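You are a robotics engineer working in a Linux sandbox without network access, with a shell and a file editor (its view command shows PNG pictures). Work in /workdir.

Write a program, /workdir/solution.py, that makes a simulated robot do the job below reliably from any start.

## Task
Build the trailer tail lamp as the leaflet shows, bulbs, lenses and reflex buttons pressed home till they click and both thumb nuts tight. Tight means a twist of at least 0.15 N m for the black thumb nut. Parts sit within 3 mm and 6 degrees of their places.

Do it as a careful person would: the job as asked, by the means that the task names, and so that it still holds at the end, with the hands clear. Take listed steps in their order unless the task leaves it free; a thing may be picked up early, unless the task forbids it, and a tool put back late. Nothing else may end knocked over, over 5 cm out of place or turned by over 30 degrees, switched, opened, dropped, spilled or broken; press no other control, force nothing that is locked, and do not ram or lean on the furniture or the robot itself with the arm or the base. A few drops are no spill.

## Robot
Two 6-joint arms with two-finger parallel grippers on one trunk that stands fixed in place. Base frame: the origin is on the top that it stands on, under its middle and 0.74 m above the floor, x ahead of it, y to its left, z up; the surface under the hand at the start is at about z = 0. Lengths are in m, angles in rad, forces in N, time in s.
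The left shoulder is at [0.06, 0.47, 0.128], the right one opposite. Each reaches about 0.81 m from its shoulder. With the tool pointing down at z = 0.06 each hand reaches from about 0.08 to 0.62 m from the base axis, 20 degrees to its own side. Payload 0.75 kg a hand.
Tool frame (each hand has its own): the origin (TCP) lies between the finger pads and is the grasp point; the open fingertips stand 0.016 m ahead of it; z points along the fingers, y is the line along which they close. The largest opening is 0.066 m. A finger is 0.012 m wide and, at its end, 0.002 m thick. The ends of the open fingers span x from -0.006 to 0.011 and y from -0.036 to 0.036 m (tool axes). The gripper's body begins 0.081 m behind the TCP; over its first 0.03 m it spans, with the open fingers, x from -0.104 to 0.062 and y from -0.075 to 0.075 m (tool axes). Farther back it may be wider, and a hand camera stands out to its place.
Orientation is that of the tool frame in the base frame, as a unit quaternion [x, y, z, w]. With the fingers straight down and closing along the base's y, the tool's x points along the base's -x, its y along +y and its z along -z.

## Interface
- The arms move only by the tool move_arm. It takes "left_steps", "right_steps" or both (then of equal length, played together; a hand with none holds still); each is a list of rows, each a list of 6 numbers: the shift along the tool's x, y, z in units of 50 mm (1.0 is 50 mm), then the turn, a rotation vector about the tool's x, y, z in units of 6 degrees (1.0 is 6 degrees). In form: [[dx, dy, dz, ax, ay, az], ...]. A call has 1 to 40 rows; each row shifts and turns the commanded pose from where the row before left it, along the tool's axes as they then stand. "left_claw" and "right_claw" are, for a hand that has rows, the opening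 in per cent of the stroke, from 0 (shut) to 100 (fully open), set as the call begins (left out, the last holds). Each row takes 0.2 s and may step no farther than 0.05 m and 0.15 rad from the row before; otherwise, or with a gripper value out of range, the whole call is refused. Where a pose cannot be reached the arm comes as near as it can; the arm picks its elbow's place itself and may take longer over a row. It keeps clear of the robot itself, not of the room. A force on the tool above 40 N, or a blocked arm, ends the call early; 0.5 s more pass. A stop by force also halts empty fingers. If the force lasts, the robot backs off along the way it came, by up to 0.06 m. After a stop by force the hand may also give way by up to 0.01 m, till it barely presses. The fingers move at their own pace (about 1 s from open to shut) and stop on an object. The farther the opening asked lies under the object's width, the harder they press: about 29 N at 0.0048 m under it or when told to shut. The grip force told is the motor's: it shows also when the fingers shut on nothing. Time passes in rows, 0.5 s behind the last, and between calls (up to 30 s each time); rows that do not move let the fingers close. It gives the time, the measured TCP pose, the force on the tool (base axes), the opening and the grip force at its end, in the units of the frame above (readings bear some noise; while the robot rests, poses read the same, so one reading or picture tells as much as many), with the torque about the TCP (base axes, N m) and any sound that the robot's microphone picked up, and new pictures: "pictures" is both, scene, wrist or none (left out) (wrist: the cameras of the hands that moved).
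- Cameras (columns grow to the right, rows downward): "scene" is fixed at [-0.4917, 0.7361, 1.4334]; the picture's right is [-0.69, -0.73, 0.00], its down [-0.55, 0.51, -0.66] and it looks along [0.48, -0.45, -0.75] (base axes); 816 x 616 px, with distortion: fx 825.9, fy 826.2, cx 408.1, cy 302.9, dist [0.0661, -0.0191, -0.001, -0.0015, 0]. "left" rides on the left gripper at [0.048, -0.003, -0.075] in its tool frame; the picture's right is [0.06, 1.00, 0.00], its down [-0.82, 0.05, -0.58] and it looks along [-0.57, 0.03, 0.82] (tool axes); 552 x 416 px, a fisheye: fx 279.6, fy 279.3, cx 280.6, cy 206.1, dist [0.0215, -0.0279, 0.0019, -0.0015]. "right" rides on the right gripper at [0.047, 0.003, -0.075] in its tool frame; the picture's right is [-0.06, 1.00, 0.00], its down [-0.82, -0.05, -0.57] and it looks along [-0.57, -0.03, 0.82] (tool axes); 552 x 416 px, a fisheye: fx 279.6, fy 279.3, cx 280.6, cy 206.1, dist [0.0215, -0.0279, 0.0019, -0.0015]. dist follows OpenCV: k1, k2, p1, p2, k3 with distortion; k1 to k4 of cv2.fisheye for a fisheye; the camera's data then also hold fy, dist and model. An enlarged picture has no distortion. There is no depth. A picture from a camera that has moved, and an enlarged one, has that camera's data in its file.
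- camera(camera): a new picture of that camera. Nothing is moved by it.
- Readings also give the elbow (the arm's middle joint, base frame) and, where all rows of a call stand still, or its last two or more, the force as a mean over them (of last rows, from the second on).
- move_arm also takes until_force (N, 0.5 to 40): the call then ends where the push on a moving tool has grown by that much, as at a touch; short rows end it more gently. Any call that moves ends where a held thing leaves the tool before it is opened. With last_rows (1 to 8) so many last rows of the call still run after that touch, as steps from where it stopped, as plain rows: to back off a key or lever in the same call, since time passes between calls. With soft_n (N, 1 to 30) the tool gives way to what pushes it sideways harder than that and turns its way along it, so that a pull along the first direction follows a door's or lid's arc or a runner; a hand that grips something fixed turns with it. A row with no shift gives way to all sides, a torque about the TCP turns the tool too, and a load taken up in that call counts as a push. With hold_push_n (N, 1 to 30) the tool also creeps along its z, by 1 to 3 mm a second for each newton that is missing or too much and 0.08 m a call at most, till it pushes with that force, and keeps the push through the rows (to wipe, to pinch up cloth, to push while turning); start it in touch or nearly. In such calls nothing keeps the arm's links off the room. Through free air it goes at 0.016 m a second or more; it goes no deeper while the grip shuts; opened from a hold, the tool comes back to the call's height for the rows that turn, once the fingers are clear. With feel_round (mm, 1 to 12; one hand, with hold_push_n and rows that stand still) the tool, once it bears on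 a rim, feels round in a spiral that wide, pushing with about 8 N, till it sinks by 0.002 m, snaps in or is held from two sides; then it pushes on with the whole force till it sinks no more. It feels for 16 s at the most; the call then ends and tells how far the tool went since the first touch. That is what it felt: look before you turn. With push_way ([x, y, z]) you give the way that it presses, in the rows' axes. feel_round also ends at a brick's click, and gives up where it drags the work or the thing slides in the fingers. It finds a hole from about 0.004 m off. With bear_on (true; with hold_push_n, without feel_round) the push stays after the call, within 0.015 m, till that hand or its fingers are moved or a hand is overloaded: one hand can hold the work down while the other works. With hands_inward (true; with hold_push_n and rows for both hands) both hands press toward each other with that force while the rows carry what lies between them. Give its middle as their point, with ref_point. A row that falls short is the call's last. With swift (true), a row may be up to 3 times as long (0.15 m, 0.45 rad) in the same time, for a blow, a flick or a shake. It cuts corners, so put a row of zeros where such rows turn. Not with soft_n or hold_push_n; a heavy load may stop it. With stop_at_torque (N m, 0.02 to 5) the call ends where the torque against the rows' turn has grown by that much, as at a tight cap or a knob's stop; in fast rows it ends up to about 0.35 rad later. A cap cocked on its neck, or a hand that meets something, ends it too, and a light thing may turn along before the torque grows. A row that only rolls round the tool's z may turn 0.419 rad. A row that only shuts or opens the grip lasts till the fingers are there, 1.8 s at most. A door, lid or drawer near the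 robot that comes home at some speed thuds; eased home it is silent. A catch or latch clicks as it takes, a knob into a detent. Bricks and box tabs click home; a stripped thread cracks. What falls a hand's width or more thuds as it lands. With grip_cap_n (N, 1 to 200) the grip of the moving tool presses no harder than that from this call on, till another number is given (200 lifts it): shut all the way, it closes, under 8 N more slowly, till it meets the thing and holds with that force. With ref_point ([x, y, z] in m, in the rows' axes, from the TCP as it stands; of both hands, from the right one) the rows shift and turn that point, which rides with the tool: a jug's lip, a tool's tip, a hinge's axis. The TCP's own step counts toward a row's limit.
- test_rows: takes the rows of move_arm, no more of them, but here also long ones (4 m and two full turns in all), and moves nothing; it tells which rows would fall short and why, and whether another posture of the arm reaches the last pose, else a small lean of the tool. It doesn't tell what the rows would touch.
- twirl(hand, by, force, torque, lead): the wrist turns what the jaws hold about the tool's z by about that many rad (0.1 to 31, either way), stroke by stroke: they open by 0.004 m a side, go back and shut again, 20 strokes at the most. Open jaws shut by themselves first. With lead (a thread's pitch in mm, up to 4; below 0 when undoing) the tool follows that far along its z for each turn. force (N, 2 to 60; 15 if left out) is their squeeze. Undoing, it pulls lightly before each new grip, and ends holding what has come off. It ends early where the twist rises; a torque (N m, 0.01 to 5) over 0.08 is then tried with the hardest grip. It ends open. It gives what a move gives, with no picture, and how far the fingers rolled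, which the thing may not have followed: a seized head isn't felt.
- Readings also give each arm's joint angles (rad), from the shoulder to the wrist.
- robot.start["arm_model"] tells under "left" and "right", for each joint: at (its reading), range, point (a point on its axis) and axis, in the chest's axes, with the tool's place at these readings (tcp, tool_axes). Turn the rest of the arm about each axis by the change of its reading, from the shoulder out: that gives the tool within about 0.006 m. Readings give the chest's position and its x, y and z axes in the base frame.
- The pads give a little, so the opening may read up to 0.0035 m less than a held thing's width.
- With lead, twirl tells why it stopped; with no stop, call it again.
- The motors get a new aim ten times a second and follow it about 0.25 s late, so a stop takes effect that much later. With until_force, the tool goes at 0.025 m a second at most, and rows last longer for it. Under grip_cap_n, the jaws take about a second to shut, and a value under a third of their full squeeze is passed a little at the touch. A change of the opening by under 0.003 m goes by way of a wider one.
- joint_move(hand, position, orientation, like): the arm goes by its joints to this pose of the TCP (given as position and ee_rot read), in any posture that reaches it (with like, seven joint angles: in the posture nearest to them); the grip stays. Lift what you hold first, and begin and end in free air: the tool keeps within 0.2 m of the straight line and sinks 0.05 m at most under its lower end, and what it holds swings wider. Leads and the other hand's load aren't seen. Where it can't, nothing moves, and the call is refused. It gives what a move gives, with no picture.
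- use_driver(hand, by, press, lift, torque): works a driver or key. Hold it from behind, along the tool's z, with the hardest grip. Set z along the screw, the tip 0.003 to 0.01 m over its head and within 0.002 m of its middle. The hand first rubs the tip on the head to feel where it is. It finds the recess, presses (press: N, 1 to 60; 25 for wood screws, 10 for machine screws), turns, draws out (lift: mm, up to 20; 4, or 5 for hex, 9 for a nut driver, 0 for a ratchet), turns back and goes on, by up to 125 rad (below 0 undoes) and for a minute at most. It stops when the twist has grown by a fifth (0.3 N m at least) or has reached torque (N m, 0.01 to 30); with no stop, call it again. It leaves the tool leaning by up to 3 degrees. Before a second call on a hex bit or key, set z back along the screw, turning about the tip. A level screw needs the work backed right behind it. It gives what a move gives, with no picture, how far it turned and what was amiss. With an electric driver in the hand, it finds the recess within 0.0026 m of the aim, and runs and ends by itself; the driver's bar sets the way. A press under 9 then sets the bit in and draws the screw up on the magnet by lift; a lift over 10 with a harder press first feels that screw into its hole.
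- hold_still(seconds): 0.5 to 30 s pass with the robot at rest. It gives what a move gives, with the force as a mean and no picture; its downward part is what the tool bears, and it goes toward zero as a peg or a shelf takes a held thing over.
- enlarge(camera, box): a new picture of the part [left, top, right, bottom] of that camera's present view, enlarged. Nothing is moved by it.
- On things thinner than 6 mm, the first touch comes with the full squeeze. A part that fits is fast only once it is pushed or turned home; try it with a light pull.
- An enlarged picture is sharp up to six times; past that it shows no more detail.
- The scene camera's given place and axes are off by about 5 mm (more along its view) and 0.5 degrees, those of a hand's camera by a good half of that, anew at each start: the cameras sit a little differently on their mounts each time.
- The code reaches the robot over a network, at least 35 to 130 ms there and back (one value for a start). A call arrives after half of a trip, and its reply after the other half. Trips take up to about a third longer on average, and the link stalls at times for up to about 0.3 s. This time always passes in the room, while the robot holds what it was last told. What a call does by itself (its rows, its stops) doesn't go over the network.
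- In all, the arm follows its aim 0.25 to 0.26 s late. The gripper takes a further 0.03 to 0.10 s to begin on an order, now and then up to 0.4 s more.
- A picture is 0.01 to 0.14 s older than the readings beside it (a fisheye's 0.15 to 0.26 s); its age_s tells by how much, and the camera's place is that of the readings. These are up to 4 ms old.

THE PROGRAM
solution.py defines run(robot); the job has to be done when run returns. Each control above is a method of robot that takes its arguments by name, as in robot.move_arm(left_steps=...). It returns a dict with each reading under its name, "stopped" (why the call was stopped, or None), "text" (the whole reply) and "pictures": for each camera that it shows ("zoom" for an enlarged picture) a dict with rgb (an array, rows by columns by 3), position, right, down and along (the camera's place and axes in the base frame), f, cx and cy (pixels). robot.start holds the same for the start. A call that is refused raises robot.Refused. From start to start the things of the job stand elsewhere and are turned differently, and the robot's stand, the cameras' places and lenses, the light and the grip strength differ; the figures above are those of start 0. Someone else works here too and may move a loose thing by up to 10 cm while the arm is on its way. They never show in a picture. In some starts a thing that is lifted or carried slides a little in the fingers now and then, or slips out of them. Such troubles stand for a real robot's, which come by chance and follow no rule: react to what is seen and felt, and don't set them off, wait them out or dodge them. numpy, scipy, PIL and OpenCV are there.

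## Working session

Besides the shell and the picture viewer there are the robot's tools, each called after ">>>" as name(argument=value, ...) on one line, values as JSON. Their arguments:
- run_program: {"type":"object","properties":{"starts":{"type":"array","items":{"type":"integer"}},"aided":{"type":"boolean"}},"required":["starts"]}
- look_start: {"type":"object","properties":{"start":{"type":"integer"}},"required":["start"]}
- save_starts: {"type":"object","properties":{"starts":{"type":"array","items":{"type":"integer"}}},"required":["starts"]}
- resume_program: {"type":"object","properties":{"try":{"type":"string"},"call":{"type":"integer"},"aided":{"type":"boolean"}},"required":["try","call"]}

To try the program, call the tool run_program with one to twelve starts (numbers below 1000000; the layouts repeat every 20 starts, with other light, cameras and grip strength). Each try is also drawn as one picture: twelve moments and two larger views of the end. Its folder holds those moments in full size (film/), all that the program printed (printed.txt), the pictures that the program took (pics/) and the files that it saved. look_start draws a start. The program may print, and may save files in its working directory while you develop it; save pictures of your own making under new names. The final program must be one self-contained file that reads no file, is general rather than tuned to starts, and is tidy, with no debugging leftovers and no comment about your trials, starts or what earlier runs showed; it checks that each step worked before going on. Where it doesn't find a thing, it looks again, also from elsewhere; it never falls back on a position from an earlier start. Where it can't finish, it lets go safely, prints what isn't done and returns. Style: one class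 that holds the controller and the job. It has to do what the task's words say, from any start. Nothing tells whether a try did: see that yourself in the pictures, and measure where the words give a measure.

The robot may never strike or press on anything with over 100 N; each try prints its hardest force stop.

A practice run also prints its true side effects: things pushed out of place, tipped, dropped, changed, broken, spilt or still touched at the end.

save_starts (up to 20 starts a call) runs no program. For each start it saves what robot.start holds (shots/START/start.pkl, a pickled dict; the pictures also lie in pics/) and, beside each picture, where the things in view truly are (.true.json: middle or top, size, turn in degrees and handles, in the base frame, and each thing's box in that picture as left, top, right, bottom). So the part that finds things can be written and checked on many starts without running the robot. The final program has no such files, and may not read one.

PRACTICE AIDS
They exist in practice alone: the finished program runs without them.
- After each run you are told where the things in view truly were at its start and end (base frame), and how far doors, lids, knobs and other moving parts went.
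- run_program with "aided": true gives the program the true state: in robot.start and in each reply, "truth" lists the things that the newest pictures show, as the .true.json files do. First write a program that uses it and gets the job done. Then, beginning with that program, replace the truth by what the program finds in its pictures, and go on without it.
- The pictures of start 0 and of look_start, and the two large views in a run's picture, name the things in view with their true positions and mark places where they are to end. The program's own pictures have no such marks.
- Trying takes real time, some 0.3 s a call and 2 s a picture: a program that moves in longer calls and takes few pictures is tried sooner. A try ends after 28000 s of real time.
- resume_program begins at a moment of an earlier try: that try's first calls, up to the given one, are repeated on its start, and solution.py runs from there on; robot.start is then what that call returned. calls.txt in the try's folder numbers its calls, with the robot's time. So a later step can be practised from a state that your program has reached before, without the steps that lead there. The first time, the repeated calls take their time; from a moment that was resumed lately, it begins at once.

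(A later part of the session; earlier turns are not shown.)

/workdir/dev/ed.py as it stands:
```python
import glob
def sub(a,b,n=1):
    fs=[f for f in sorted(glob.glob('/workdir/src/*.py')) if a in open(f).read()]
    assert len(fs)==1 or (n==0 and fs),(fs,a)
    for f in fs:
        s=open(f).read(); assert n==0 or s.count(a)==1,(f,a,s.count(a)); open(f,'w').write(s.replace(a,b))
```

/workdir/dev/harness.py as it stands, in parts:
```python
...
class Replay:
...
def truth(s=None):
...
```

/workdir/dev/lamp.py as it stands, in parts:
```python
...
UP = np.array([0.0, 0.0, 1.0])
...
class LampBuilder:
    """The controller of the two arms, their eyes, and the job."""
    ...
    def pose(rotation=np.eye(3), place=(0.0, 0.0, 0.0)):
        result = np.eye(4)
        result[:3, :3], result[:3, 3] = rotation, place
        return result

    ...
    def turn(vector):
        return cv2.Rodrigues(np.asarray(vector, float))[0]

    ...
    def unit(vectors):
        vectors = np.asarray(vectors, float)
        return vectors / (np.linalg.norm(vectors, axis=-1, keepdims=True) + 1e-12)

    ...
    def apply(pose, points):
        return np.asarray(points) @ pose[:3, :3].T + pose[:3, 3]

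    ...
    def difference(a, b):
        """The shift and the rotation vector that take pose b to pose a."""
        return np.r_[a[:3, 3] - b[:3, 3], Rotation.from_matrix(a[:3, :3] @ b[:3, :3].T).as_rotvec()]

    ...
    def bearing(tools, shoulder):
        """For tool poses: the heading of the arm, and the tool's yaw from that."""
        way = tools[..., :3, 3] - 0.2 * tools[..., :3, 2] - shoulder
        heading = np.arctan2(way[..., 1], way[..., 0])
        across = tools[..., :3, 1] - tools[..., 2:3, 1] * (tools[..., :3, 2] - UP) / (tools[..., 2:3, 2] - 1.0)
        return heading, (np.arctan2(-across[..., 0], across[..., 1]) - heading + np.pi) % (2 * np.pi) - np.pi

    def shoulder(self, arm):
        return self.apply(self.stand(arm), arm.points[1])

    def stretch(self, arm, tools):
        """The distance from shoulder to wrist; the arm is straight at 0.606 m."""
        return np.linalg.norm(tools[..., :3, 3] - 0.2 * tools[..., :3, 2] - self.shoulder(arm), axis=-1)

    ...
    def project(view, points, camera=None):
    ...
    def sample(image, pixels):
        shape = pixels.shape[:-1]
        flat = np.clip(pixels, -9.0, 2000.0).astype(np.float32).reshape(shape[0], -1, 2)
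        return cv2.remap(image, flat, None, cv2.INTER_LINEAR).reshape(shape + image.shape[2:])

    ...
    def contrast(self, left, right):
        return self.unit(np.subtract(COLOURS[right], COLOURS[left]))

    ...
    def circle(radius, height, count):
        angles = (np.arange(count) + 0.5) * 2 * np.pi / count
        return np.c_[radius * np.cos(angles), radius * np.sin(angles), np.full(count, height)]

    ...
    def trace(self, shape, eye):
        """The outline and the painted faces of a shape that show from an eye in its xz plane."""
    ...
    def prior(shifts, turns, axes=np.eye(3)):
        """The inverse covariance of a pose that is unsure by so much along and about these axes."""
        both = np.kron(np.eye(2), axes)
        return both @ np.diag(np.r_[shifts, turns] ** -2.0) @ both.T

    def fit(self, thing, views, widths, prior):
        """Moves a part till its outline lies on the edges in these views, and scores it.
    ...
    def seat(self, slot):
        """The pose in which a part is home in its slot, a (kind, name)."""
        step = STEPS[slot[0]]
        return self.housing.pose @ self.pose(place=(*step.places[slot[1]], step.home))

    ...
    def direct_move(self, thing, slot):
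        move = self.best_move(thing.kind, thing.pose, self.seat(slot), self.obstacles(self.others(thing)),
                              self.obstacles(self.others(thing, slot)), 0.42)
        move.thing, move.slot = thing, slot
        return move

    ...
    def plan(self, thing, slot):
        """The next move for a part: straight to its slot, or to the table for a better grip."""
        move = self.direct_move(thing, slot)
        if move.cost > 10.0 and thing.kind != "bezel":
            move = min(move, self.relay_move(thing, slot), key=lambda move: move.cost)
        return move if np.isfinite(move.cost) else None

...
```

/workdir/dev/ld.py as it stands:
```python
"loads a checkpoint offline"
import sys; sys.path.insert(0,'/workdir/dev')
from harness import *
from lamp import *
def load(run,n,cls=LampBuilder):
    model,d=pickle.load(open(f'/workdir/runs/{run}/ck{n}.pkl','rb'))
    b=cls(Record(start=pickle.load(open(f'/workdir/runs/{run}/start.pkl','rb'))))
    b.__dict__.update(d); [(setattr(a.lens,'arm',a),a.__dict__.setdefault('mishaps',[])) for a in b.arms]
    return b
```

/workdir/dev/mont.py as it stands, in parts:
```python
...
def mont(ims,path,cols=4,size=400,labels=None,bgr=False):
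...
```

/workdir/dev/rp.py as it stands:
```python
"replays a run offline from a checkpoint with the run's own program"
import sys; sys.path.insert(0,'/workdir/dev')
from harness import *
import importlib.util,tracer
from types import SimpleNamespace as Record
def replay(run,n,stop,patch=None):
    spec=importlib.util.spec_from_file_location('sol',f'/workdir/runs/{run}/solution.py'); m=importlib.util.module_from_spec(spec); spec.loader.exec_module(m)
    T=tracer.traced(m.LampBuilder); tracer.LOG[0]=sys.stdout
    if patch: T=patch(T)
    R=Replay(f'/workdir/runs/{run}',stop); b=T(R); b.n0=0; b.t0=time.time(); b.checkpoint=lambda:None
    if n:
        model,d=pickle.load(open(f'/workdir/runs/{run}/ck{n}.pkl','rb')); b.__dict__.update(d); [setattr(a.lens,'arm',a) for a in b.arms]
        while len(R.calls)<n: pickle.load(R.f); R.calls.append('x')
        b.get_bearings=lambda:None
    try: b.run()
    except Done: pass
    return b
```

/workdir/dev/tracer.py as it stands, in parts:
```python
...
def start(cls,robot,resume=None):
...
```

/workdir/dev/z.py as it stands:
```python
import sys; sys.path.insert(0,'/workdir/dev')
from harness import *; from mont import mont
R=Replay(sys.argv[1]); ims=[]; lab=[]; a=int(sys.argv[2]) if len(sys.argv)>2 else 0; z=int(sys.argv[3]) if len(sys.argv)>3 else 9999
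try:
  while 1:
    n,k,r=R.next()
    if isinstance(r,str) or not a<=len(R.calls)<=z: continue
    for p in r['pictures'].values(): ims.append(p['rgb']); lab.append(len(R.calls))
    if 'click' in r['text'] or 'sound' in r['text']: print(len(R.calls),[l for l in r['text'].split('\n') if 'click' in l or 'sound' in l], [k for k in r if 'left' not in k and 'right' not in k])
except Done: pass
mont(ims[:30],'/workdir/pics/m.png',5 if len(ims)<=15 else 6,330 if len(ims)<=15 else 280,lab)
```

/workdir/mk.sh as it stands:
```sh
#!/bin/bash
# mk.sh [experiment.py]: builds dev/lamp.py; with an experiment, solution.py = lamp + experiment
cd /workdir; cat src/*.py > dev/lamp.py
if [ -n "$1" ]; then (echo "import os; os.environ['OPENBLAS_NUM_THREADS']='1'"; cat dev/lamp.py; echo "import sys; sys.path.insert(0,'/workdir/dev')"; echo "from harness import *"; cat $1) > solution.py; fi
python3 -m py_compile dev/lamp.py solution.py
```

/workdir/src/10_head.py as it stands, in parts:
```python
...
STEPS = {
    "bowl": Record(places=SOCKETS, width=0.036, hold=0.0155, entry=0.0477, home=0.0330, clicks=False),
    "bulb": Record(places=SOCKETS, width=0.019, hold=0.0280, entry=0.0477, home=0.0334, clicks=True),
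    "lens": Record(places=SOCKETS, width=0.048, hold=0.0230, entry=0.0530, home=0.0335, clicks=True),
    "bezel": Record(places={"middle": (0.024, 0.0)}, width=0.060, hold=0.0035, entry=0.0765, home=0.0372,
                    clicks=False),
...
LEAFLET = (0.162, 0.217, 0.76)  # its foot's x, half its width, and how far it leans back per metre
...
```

```bash
cd /workdir/dev; cat > a.py <<'EOF'
from harness import *
import glob
for r in sorted(glob.glob('../runs/03[26]*')):
    c=sorted(int(f.split('ck')[1][:-4]) for f in glob.glob(r+'/ck*.pkl'))[0]
    d=pickle.load(open(r+'/ck%d.pkl'%c,'rb'))[1]; lf=d['leaflet']
    H=np.array([t['centre'] for t in truth(r) if 'housing' in t['name']][0])
    R=Replay(r); t=None
    try:
      while t is None:
        n,k,rep=pickle.load(R.f)
        L=rep.get('truth') or []; L=L['things'] if isinstance(L,dict) else L
        for u in L:
            if 'leaflet' in u['name']: t=u
    except EOFError: continue
    print(r[-11:],(lf.pose[:3,3]*1000).round(0),'%.1f %.2f'%(np.degrees(np.arctan2(*lf.pose[1::-1,0])),lf.score),(np.array(t['centre'])-H*[1,1,0])*1000,t['yaw'],t['size'],t.get('foot_top_z'))
EOF
python3 a.py; python3 z.py ../runs/036_start62 338 366
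```

```text
032_start41 [169.  -5.   4.] 0.0 0.51 [265.   0. 133.] -90.0 [0.42, 0.193, 0.265] [0.0, 0.265]
032_start42 [160.   5.   4.] 0.1 0.49 [255.   9. 133.] -90.0 [0.42, 0.193, 0.265] [0.0, 0.265]
032_start45 [170.  -2.   3.] -0.0 0.47 [265.   0. 133.] -90.0 [0.42, 0.193, 0.265] [0.0, 0.265]
032_start47 [161.  -5.   5.] 1.2 0.46 [257.  -8. 133.] -89.0 [0.42, 0.193, 0.265] [0.0, 0.265]
032_start49 [171.   1.   2.] -0.0 0.43 [265.   0. 133.] -90.0 [0.42, 0.193, 0.265] [0.0, 0.265]
032_start51 [169.  -5.   4.] 0.0 0.51 [265.   0. 133.] -90.0 [0.42, 0.193, 0.265] [0.0, 0.265]
032_start52 [166.  -9.   4.] -1.8 0.49 [262.  -8. 133.] -92.0 [0.42, 0.193, 0.265] [0.0, 0.265]
032_start54 [166.   0.   3.] -0.9 0.50 [261.   2. 133.] -91.0 [0.42, 0.193, 0.265] [0.0, 0.265]
036_start61 [169.  -5.   4.] -0.0 0.50 [265.   0. 133.] -90.0 [0.42, 0.193, 0.265] [0.0, 0.265]
036_start62 [159.   5.   4.] 0.1 0.49 [255.   9. 133.] -90.0 [0.42, 0.193, 0.265] [0.0, 0.265]
036_start63 [167.  12.   3.] 0.6 0.43 [261.  14. 133.] -89.0 [0.42, 0.193, 0.265] [0.0, 0.265]
036_start64 [169.  -4.   4.] -0.0 0.47 [265.   0. 133.] -90.0 [0.42, 0.193, 0.265] [0.0, 0.265]
036_start66 [170.  -0.   3.] 0.0 0.47 [265.   0. 133.] -90.0 [0.42, 0.193, 0.265] [0.0, 0.265]
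036_start68 [169.  -3.   4.] -0.0 0.46 [265.   0. 133.] -90.0 [0.42, 0.193, 0.265] [0.0, 0.265]
036_start70 [169.  -4.   4.] -0.0 0.50 [265.   0. 133.] -90.0 [0.42, 0.193, 0.265] [0.0, 0.265]
036_start72 [166. -11.   4.] -1.7 0.53 [262.  -9. 133.] -92.0 [0.42, 0.193, 0.265] [0.0, 0.265]
036_start73 [167.  -9.   4.] -0.4 0.43 [263. -26. 133.] -90.0 [0.42, 0.193, 0.265] [0.0, 0.265]
036_start75 [169.  -4.   4.] 0.0 0.49 [265.   0. 133.] -90.0 [0.42, 0.193, 0.265] [0.0, 0.265]
036_start76 [170.  -0.   3.] -0.0 0.48 [265.   0. 133.] -90.0 [0.42, 0.193, 0.265] [0.0, 0.265]
```

View /workdir/pics/m.png

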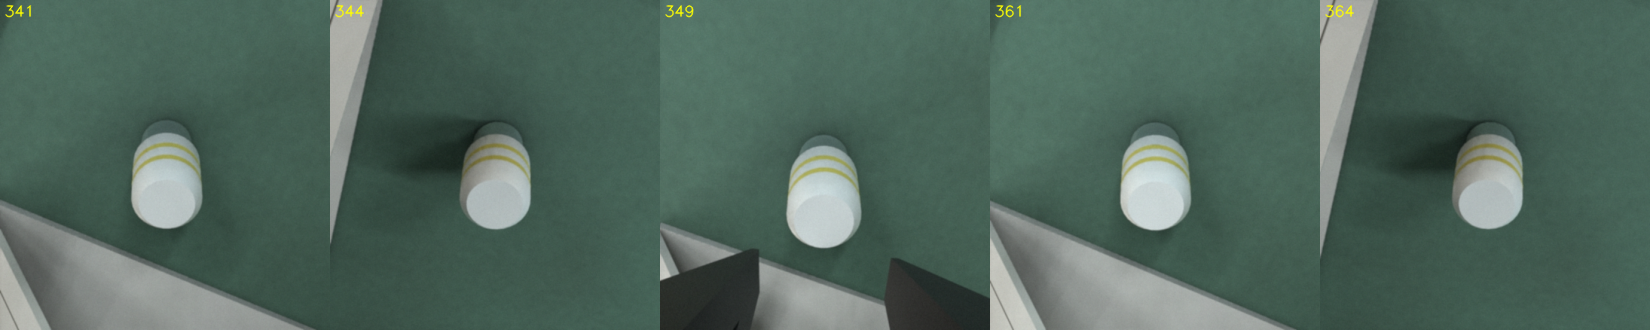

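```bash
cd /workdir/dev; cat mont.py; cat > lf.py <<'EOF'
from rp import *
from mont import mont
keep={}
def patch(T):
    class U(T):
        def take_stock(s,views,*a): keep['v']=views; raise Done
    return U
import sys
for run in sys.argv[1:]:
    b=replay(run,0,200,patch)
    V=[Record(**{k:v for k,v in vars(w).items() if k!='arm'}) for w in keep['v']]
    pickle.dump(V,open(f'/tmp/views_{run}.pkl','wb'))
EOF
python3 lf.py 036_start73 036_start62 036_start72 036_start63 036_start75 036_start66 036_start70; cat > a.py <<'EOF'
from ld import *
from mont import mont
run='036_start73'; V=pickle.load(open(f'/tmp/views_{run}.pkl','rb'))
b=LampBuilder(Record(start=pickle.load(open(f'../runs/{run}/start.pkl','rb'))))
pose=b.pose(place=(0.263-0.0965,-0.026,0)); ims=[]
for v in V:
    im=cv2.resize(v.rgb,None,fx=2,fy=2)
    P=np.vstack([np.linspace((0,s*0.21,0.002),(0.7*0.26,s*0.21,0.262),27) for s in (1,-1)]+[np.linspace((0,-0.21,0.002),(0,0.21,0.002),22)])
    px=b.project(v,b.apply(pose,P)); f=b.sample(v.free,px[None])[0]
    if (f[:54]>0.9).sum()<4: continue
    for p in px[f>0.9]: cv2.circle(im,tuple((p*2+0.5).astype(int)),2,(255,0,0),-1)
    ims.append(im)
print(len(ims)); mont(ims[:9],'../pics/m.png',3,640,list(range(9)))
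EOF
python3 a.py
```

```text
import cv2, numpy as np
def mont(ims,path,cols=4,size=400,labels=None,bgr=False):
    t=[]
    for i,im in enumerate(ims):
        im=np.ascontiguousarray(im if bgr else im[:,:,::-1]); s=size/im.shape[1]
        im=cv2.resize(im,None,fx=s,fy=s,interpolation=cv2.INTER_AREA if s<1 else cv2.INTER_CUBIC)
        if labels: cv2.putText(im,str(labels[i]),(4,16),0,0.5,(0,255,255),1,cv2.LINE_AA)
        t.append(im)
    H=max(i.shape[0] for i in t)
    t=[np.pad(i,((0,H-i.shape[0]),(0,size-i.shape[1]),(0,0))) for i in t]
    while len(t)%cols: t.append(np.zeros_like(t[0]))
    cv2.imwrite(path,np.vstack([np.hstack(t[i:i+cols]) for i in range(0,len(t),cols)]))
19
```

View /workdir/pics/m.png

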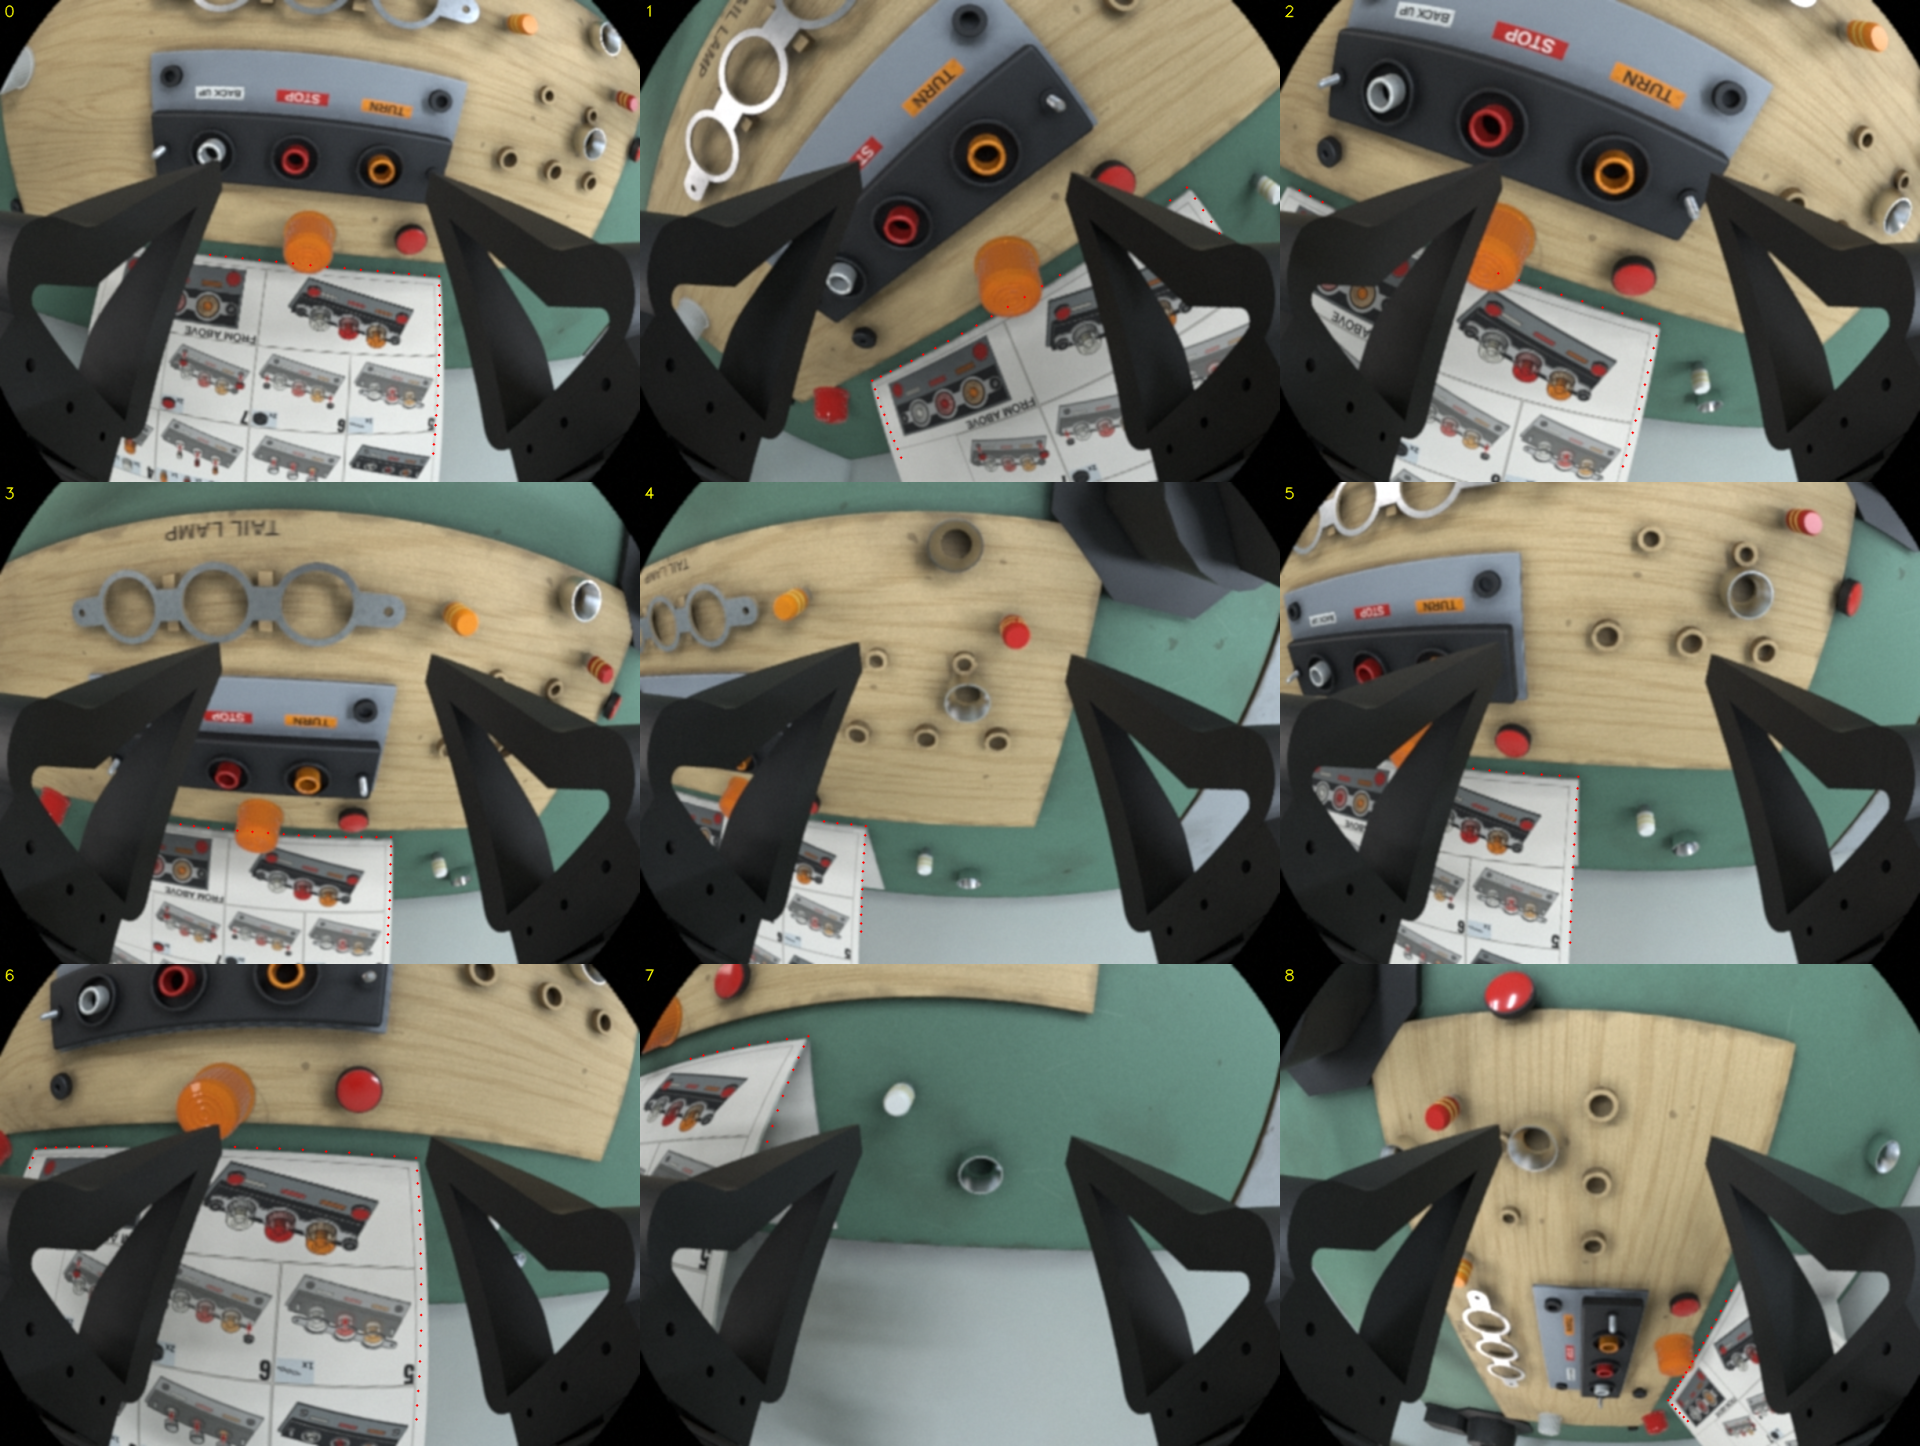

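```bash
cd /workdir/dev; cat > a.py <<'EOF'
from ld import *
import lamp
TR={'73':(263,-26,0),'62':(255,9,0),'72':(262,-9,-2),'63':(261,14,1),'75':(265,0,0),'66':(265,0,0),'70':(265,0,0)}
def outline(s,eye):
    sl,h,half=0.70,0.15,0.21
    corners = np.array([(h*sl, -half, h), (0.0, -half, 0.0),(0.0, half, 0.0), (h*sl, half, h)])
    pieces = [np.hstack(np.broadcast_arrays(np.linspace(a, b, count)[1:-1], s.unit(a - b), s.contrast("white", "mat"))) for a, b, count in zip(corners, corners[1:], (30, 50, 30))]
    return np.split(np.vstack(pieces), 3, axis=1)
LampBuilder.leaflet_outline=outline
for k,(x,y,yaw) in TR.items():
    run='036_start'+k; V=pickle.load(open(f'/tmp/views_{run}.pkl','rb'))
    b=LampBuilder(Record(start=pickle.load(open(f'../runs/{run}/start.pkl','rb'))))
    b.leaflet.pose=b.pose(b.turn(np.radians(yaw)*UP),(x/1000-0.095,y/1000,0.004))
    b.fit(b.leaflet,V,(0.005,0.003,0.002,0.002),b.prior((0.01,0.01,0.01),(1e-4,0.05,0.04)))
    print(k,b.leaflet.pose[:3,3]*1000-(x,y,0),np.degrees(b.difference(b.leaflet.pose,np.eye(4))[3:]),b.leaflet.score)
    b.leaflet.pose=b.pose(place=(0.166,0,0.004))
    b.fit(b.leaflet,V,(0.03,0.02,0.015,0.01,0.005,0.003,0.002),b.prior((0.01,0.02,0.0005),(1e-4,1e-4,0.04)))
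    print('   ',b.leaflet.pose[:3,3]*1000-(x,y,0),np.degrees(b.difference(b.leaflet.pose,np.eye(4))[3:]),b.leaflet.score)
EOF
python3 a.py
```

```text
73 [-96.99   0.59   5.69] [ 0.   -4.99 -0.34] 0.713953142549019
    [-98.66   0.96   7.56] [-0.   -0.   -0.35] 0.5430597354082071
62 [-96.75  -0.23   5.56] [ 0.   -5.18  0.09] 0.7092366516537906
    [-98.45  -0.09   7.5 ] [ 0.   -0.    0.14] 0.5231315395255128
72 [-96.77   3.36   5.13] [ 0.09 -5.23 -1.68] 0.7467001635660823
    [-98.53   3.49   6.99] [-0.   -0.   -1.75] 0.5899329711880843
63 [-96.49  -0.96   5.49] [-0.04 -5.04  0.54] 0.7308740927828014
    [-98.19  -1.25   7.34] [ 0.   -0.    0.56] 0.527169261808321
75 [-97.2    0.01   5.28] [-0.   -5.17 -0.03] 0.7410353207290417
    [-99.03   0.2    7.23] [-0. -0.  0.] 0.563919762268158
66 [-97.06  -0.02   5.45] [-0.   -5.17  0.01] 0.6942915724611606
    [-98.48  -0.27   7.  ] [ 0.   -0.    0.01] 0.5410087369232786
70 [-97.04  -0.2    5.29] [ 0.   -5.15 -0.03] 0.7514483941265387
    [-98.86  -0.02   7.17] [-0. -0. -0.] 0.5970474726778361
```

```bash
cd /workdir; PYTHONPATH=dev python3 - <<'EOF'
from ed import sub
sub("LEAFLET = (0.162, 0.217, 0.76)  # its foot's x, half its width, and how far it leans back per metre",
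    "LEAFLET = (0.165, 0.210, 0.577)  # its foot's x, half its width, and how far it leans back per metre")
sub("self.pose(place=(LEAFLET[0], 0.0, 0.0)))","self.pose(place=(LEAFLET[0], 0.0, 0.0054)))")
sub('''        corners = np.array([(0.06 * LEAFLET[2], -LEAFLET[1], 0.06), (0.0, -LEAFLET[1], 0.0),
                            (0.0, LEAFLET[1], 0.0), (0.06 * LEAFLET[2], LEAFLET[1], 0.06)])''','''        corners = np.array([(z * LEAFLET[2], side * LEAFLET[1], z) for side, z in ((-1, 0.15), (-1, 0), (1, 0), (1, 0.15))])''')
sub("zip(corners, corners[1:], (12, 50, 12))","zip(corners, corners[1:], (30, 50, 30))")
sub('''        self.fit(self.leaflet, views, (0.015, 0.01, 0.005, 0.003, 0.002), self.prior((0.01, 0.01, 0.001), (1e-4, 1e-4, 0.04)))''',
'''        self.fit(self.leaflet, views, (0.03, 0.02, 0.015, 0.01, 0.005, 0.003, 0.002),
                 self.prior((0.01, 0.02, 0.0002), (1e-4, 1e-4, 0.04)))''')
sub('''        return np.maximum(relief, np.clip(x / LEAFLET[2], 0.0, 0.27) * (np.abs(y) < LEAFLET[1] + 0.004), dtype="f")''',
'''        leaflet = np.minimum(x / LEAFLET[2] + 0.008, 0.27) * (x > 0) * (np.abs(y) < LEAFLET[1] + 0.005)
        return np.maximum(relief, leaflet, dtype="f")''')
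EOF
./mk.sh; cd dev; sed -i '/^def outline/,/^LampBuilder.leaflet_outline/d; s/place=(0.166,0,0.004)/place=(0.165,0,0.0054)/; s/0.02,0.0005/0.02,0.0002/' a.py; python3 a.py | grep '^  '; cat p1.py
```

```text
    [-96.92   0.56   5.55] [ 0.   -0.   -0.35] 0.7185493129416987
    [-96.84  -0.21   5.6 ] [ 0.  -0.   0.1] 0.7143058449607526
    [-96.94   3.3    5.37] [-0.   -0.   -1.77] 0.7551360387245415
    [-96.52  -0.97   5.5 ] [-0.   -0.    0.57] 0.7299854268460492
    [-97.29   0.02   5.39] [-0.   -0.   -0.04] 0.7473106624935771
    [-97.14  -0.03   5.51] [-0.   -0.    0.01] 0.6996824285138409
    [-97.12  -0.2    5.39] [ 0.   -0.   -0.03] 0.7632321705399252
from f1 import *
# planner on the close-up fits of the cached runs
out=pickle.load(open('dev/fits.pkl','rb'))
for r in RUNS:
    if len(sys.argv)>1 and not any(r.endswith(a) for a in sys.argv[1:]): continue
    b=cached(r); b.zooms=b.all=b.views=None; b.things=[th for rr,t,th in out if rr==r]+[Record(kind='bezel',colour=None,slot=None,pose=b.pose(place=(-0.125,0,0.021)))]
    print(r,b.stand(b.arms[0])[:2,3])
    for kind,step in STEPS.items():
        slots=[(kind,k) for k in step.places]; n=0
        while slots:
            t0=time.time(); pairs=[(t,s) for t in b.things for s in slots if t.kind==kind and not t.slot and (kind not in('bulb','lens') or t.colour==s[1])]
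            if n==0: t,s=min(pairs,key=lambda p:(min(b.direct_move(*p).cost,99),np.linalg.norm(p[0].pose[:2,3]-b.seat(p[1])[:2,3])))
            m=b.plan(t,s); n+=1
            if m is None or n>5: print('  NO PLAN',kind,s,t.pose[:3,3]*1000); slots.remove(s); t.slot=s; t.pose=b.seat(s); n=0; continue
            f=lambda T:'lean %2.0f roll %4.0f str %.3f'%(np.degrees(np.arccos(-T[2,2])),np.degrees(b.bearing(T,b.shoulder(m.arm))[1]),b.stretch(m.arm,T))
            if m.cost>6 or not m.slot or n>1: print('  %-6s %-6s %-5s %4.1f (%4.0f %4.0f t%2.0f) %s -> %s (%4.0f %4.0f t%2.0f) %s %.1fs'%(kind,s[1],m.arm.name,m.cost,*t.pose[:2,3]*1000,np.degrees(np.arccos(t.pose[2,2])),f(m.pick),'SEAT' if m.slot else 'spot',*m.end[:2,3]*1000,np.degrees(np.arccos(m.end[2,2])),f(m.put),time.time()-t0))
            t.pose=m.end
            if m.slot: t.slot=s; slots.remove(s); n=0
```

```bash
cd /workdir/dev; cat > p2.py <<'EOF'
from ld import *
import glob
def first(r): return sorted(int(f.split('ck')[1][:-4]) for f in glob.glob(f'../runs/{r}/ck*.pkl'))[0]
def walk(b,verbose=6):
    for kind,step in STEPS.items():
        slots=[(kind,k) for k in step.places if (kind,k) not in [t.slot for t in b.things]]; n=0
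        while slots:
            t0=time.time(); pairs=[(t,s) for t in b.things for s in slots if t.kind==kind and not t.slot and (kind not in('bulb','lens') or t.colour==s[1])]
            if n==0: t,s=min(pairs,key=lambda p:(min(b.direct_move(*p).cost,10),np.linalg.norm(p[0].pose[:2,3]-b.seat(p[1])[:2,3])))
            m=b.plan(t,s); n+=1
            if m is None or n>5: print('  NO PLAN',kind,s,t.pose[:3,3]*1000); slots.remove(s); t.slot=s; t.pose=b.seat(s); n=0; continue
            f=lambda T:'lean %2.0f roll %4.0f str %.3f'%(np.degrees(np.arccos(-T[2,2])),np.degrees(b.bearing(T,b.shoulder(m.arm))[1]),b.stretch(m.arm,T))
            if m.cost>verbose or n>2: print('  %-6s %-6s %-5s %4.1f (%4.0f %4.0f t%2.0f) %s -> %s (%4.0f %4.0f t%2.0f) %s %.1fs'%(kind,s[1],m.arm.name,m.cost,*t.pose[:2,3]*1000,np.degrees(np.arccos(t.pose[2,2])),f(m.pick),'SEAT' if m.slot else 'spot',*m.end[:2,3]*1000,np.degrees(np.arccos(m.end[2,2])),f(m.put),time.time()-t0))
            t.pose=m.end
            if m.slot: t.slot=s; slots.remove(s); n=0
if __name__=='__main__':
  for r in sorted(glob.glob('../runs/03[26]*'))[int(sys.argv[1])::2]:
    r=r[8:]; b=load(r,first(r)); print(r)
    if r<'037': b.leaflet.pose[0,3]-=0.0015; b.leaflet.pose[2,3]=0.0054
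    walk(b,10)
EOF
export OPENBLAS_NUM_THREADS=1; (python3 p2.py 0 > /tmp/p0.txt &  python3 p2.py 1 > /tmp/p1.txt; wait); cat /tmp/p0.txt /tmp/p1.txt
```

```text
032_start41
  bulb   white  left  23.0 ( 143  135 t53) lean 38 roll   49 str 0.572 -> spot (-127  241 t90) lean  0 roll  -74 str 0.398 1.1s
  bulb   white  right 12.9 (-127  241 t90) lean 50 roll  -35 str 0.497 -> spot ( -28 -172 t 0) lean 40 roll  -10 str 0.516 1.3s
  bulb   white  right  0.0 ( -28 -172 t 0) lean  0 roll   -4 str 0.398 -> SEAT (  24  -72 t 0) lean  0 roll   -0 str 0.502 0.0s
032_start45
032_start49
  bulb   orange right 16.3 ( 143  -86 t54) lean 21 roll  -46 str 0.555 -> spot (   9 -284 t90) lean 15 roll  -28 str 0.443 1.0s
  bulb   orange right 13.1 (   9 -284 t90) lean 45 roll  -23 str 0.519 -> spot ( -68  180 t 0) lean 45 roll   11 str 0.558 0.5s
  bulb   orange left   0.0 ( -68  180 t 0) lean  0 roll    2 str 0.372 -> SEAT (  24   72 t 0) lean  0 roll    1 str 0.515 0.0s
  lens   orange right 10.1 ( -60 -353 t 0) lean 20 roll  102 str 0.288 -> SEAT (  24   72 t 0) lean 20 roll   -1 str 0.583 0.6s
032_start52
036_start61
  bulb   white  left  22.2 ( 143  135 t52) lean 38 roll   44 str 0.546 -> spot (-127  241 t90) lean  0 roll  -74 str 0.398 1.1s
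  bulb   white  right 12.9 (-127  241 t90) lean 50 roll  -36 str 0.497 -> spot ( -28 -172 t 0) lean 40 roll  -10 str 0.516 1.3s
  bulb   white  right  0.0 ( -28 -172 t 0) lean  0 roll   -4 str 0.397 -> SEAT (  24  -72 t 0) lean  0 roll   -0 str 0.502 0.0s
036_start63
036_start66
036_start70
036_start73
  button right  left  11.1 ( -64  406 t25) lean 12 roll  121 str 0.226 -> SEAT ( -40 -116 t 0) lean 20 roll   35 str 0.555 1.2s
036_start76
032_start42
  bulb   orange left  15.4 ( 147  393 t89) lean 14 roll   14 str 0.545 -> spot (-127  233 t90) lean 15 roll  -63 str 0.361 0.8s
  bulb   orange left  13.9 (-127  233 t90) lean 45 roll  -51 str 0.402 -> spot ( 108  148 t 0) lean 45 roll  -38 str 0.419 1.6s
  bulb   orange left   0.2 ( 108  148 t 0) lean  0 roll    1 str 0.554 -> SEAT (  24   72 t 0) lean  0 roll    4 str 0.559 0.0s
032_start47
  nut    left   right 10.7 (-191  -36 t58) lean 38 roll   88 str 0.348 -> SEAT (  24  120 t 0) lean 20 roll   39 str 0.576 2.0s
032_start51
032_start54
  bulb   orange left  16.4 ( 152  284 t86) lean 11 roll   26 str 0.558 -> spot (-116  255 t90) lean  5 roll  -37 str 0.389 1.0s
  bulb   orange right 14.5 (-116  255 t90) lean 45 roll   23 str 0.562 -> spot (-228  -60 t 0) lean 45 roll   26 str 0.523 1.5s
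  bulb   orange left   1.1 (-228  -60 t 0) lean 10 roll   -1 str 0.554 -> SEAT (  24   72 t 0) lean 10 roll   -0 str 0.552 0.0s
  nut    left   right 17.1 ( 147 -242 t93) lean  4 roll  -21 str 0.528 -> spot (-268 -108 t90) lean  5 roll   12 str 0.343 1.2s
  nut    left   right 13.2 (-268 -108 t90) lean 45 roll    8 str 0.495 -> spot ( -84  180 t 0) lean 45 roll   28 str 0.534 0.9s
  nut    left   left   0.1 ( -84  180 t 0) lean  0 roll    2 str 0.431 -> SEAT (  24  120 t 0) lean  0 roll  -23 str 0.552 0.0s
036_start62
  bulb   orange left  15.3 ( 148  393 t90) lean 15 roll   11 str 0.545 -> spot (-127  233 t90) lean 15 roll  -63 str 0.361 0.8s
  bulb   orange left  13.9 (-127  233 t90) lean 45 roll  -51 str 0.402 -> spot ( 108  148 t 0) lean 45 roll  -38 str 0.419 1.6s
  bulb   orange left   0.2 ( 108  148 t 0) lean  0 roll    1 str 0.554 -> SEAT (  24   72 t 0) lean  0 roll    4 str 0.559 0.0s
036_start64
036_start68
036_start72
036_start75
```

```bash
cd /workdir/runs; for r in 032* 036*; do python3 - $r <<'EOF'
import sys,re,numpy as np
r=sys.argv[1]; plan=''
for l in open(r+'/trace.txt'):
    if ' plan ' in l: plan=' '.join(l.split()[2:5]+l.split()[6:8])
    if 'last look' in l: ll=l.split('look')[1].strip()
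    if ' grip ' in l:
        v=[np.array(x.split(),float) for x in re.findall(r'\[([^\]]*)\]',l)]
        if abs(v[1][0])>1.8 or abs(v[1][2])>2.3: print(r[-2:],plan,'|',ll,'|',l.strip())
EOF
done
```

```text
41 bowl/None red left lean 7 | [-0.3 -0.1 -0.1] 0.79 | 350   grip [1.8 0.0 8.3] moved [0.2 0.6 3.7] [0.2 -0.9 -0.1] 0.64 0.63 0.65 0.63
41 bulb/red red left lean 0 | [-0.0 -0.1 -0.9] 0.85 | 470   grip [1.8 0.0 11.3] moved [0.8 0.4 -2.4] [0.3 -5.2 0.0] 0.55 0.54 0.58 0.47
41 lens/orange orange right lean 10 | [0.2 0.5 -0.2] 0.78 | 825   grip [2.4 0.0 12.4] moved [1.1 0.1 4.6] [-0.1 -0.9 0.0] 0.83 0.83 0.65 0.83
49 bulb/red red left lean 15 | [-0.3 -0.1 0.1] 0.91 | 282   grip [4.8 1.2 13.4] moved [1.5 0.1 -3.7] [0.0 -0.6 0.0] 0.83 0.84 0.93 0.85
49 lens/red red right lean 9 | [0.3 0.7 -0.3] 0.85 | 414   grip [2.9 0.0 11.8] moved [0.4 0.1 3.4] [0.1 0.3 -0.0] 0.74 0.74 0.40 0.75
49 lens/white white left lean 15 | [-0.3 0.7 -0.7] 0.72 | 449   grip [2.0 0.0 10.5] moved [-1.0 0.3 2.4] [-0.4 4.1 0.1] 0.76 0.76 0.76 0.76
49 button/red right left lean 20 | [-0.8 -0.5 -0.2] 0.90 | 892   grip [1.8 0.0 12.0] moved [-2.4 0.1 2.7] [0.0 -4.4 -0.0] 0.68 0.68 0.69 0.66
51 lens/orange orange right lean 10 | [-0.3 0.2 -1.0] 0.83 | 429   grip [2.2 0.0 11.0] moved [2.0 0.4 6.3] [0.2 -0.3 -0.1] 0.63 0.79 0.27 0.80
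61 nut/black left right lean 10 | [-0.4 0.2 -0.1] 0.84 | 687   grip [4.2 0.0 10.7] moved [-2.3 -0.2 0.9] [-0.2 3.0 0.1] 0.89 0.25 0.88 0.19
62 bowl/None white right lean 0 | [0.2 -0.1 -0.0] 0.82 | 122   grip [2.2 0.0 9.4] moved [-0.0 0.3 3.2] [0.2 -0.6 0.0] 0.63 0.64 0.64 0.63
62 lens/white white right lean 20 | [0.3 -1.7 -1.0] 0.74 | 523   grip [3.8 0.0 9.9] moved [-3.0 -0.2 2.2] [-0.5 4.0 0.2] 0.75 0.74 0.74 0.73
64 lens/red red right lean 10 | [-0.2 0.0 -1.2] 0.86 | 435   grip [-0.1 0.0 8.1] moved [-0.4 -0.0 2.4] [-0.2 5.7 0.1] 0.69 0.75 0.54 0.47
70 lens/orange orange right lean 10 | [-0.2 -0.1 -0.8] 0.81 | 438   grip [2.0 0.0 11.2] moved [2.1 0.1 2.7] [-0.1 -0.9 0.0] 0.78 0.80 0.64 0.77
70 button/red right left lean 10 | [-0.6 0.2 -0.4] 0.95 | 824   grip [2.1 0.0 9.7] moved [-1.3 0.5 5.3] [-0.1 -3.1 0.0] 0.77 0.82 0.36 0.84
72 bowl/None red left lean 12 | [0.3 -0.4 -1.0] 0.83 | 167   grip [2.3 0.0 11.7] moved [-0.4 -0.3 4.2] [0.2 -2.8 0.0] 0.63 0.58 0.63 0.55
72 lens/orange orange right lean 10 | [0.0 0.6 -0.7] 0.82 | 432   grip [1.5 0.0 11.1] moved [1.3 0.0 2.6] [0.1 -0.4 -0.1] 0.76 0.77 0.55 0.79
73 bulb/red red left lean 10 | [-0.4 -0.6 -0.3] 0.90 | 295   grip [2.7 0.3 11.2] moved [1.3 0.1 -3.0] [0.2 -1.0 0.1] 0.79 0.80 0.84 0.68
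73 nut/black left left lean 1 | [-0.1 -0.0 -0.2] 0.88 | 650   grip [1.2 0.0 9.1] moved [0.1 0.2 3.5] [0.0 -0.0 0.0] 0.85 0.84 0.14 0.85
73 button/red left left lean 0 | [-0.4 -0.1 0.1] 0.98 | 808   grip [2.0 0.0 10.7] moved [-0.4 -0.1 4.4] [-0.1 -1.3 -0.0] 0.81 0.80 0.43 0.75
```

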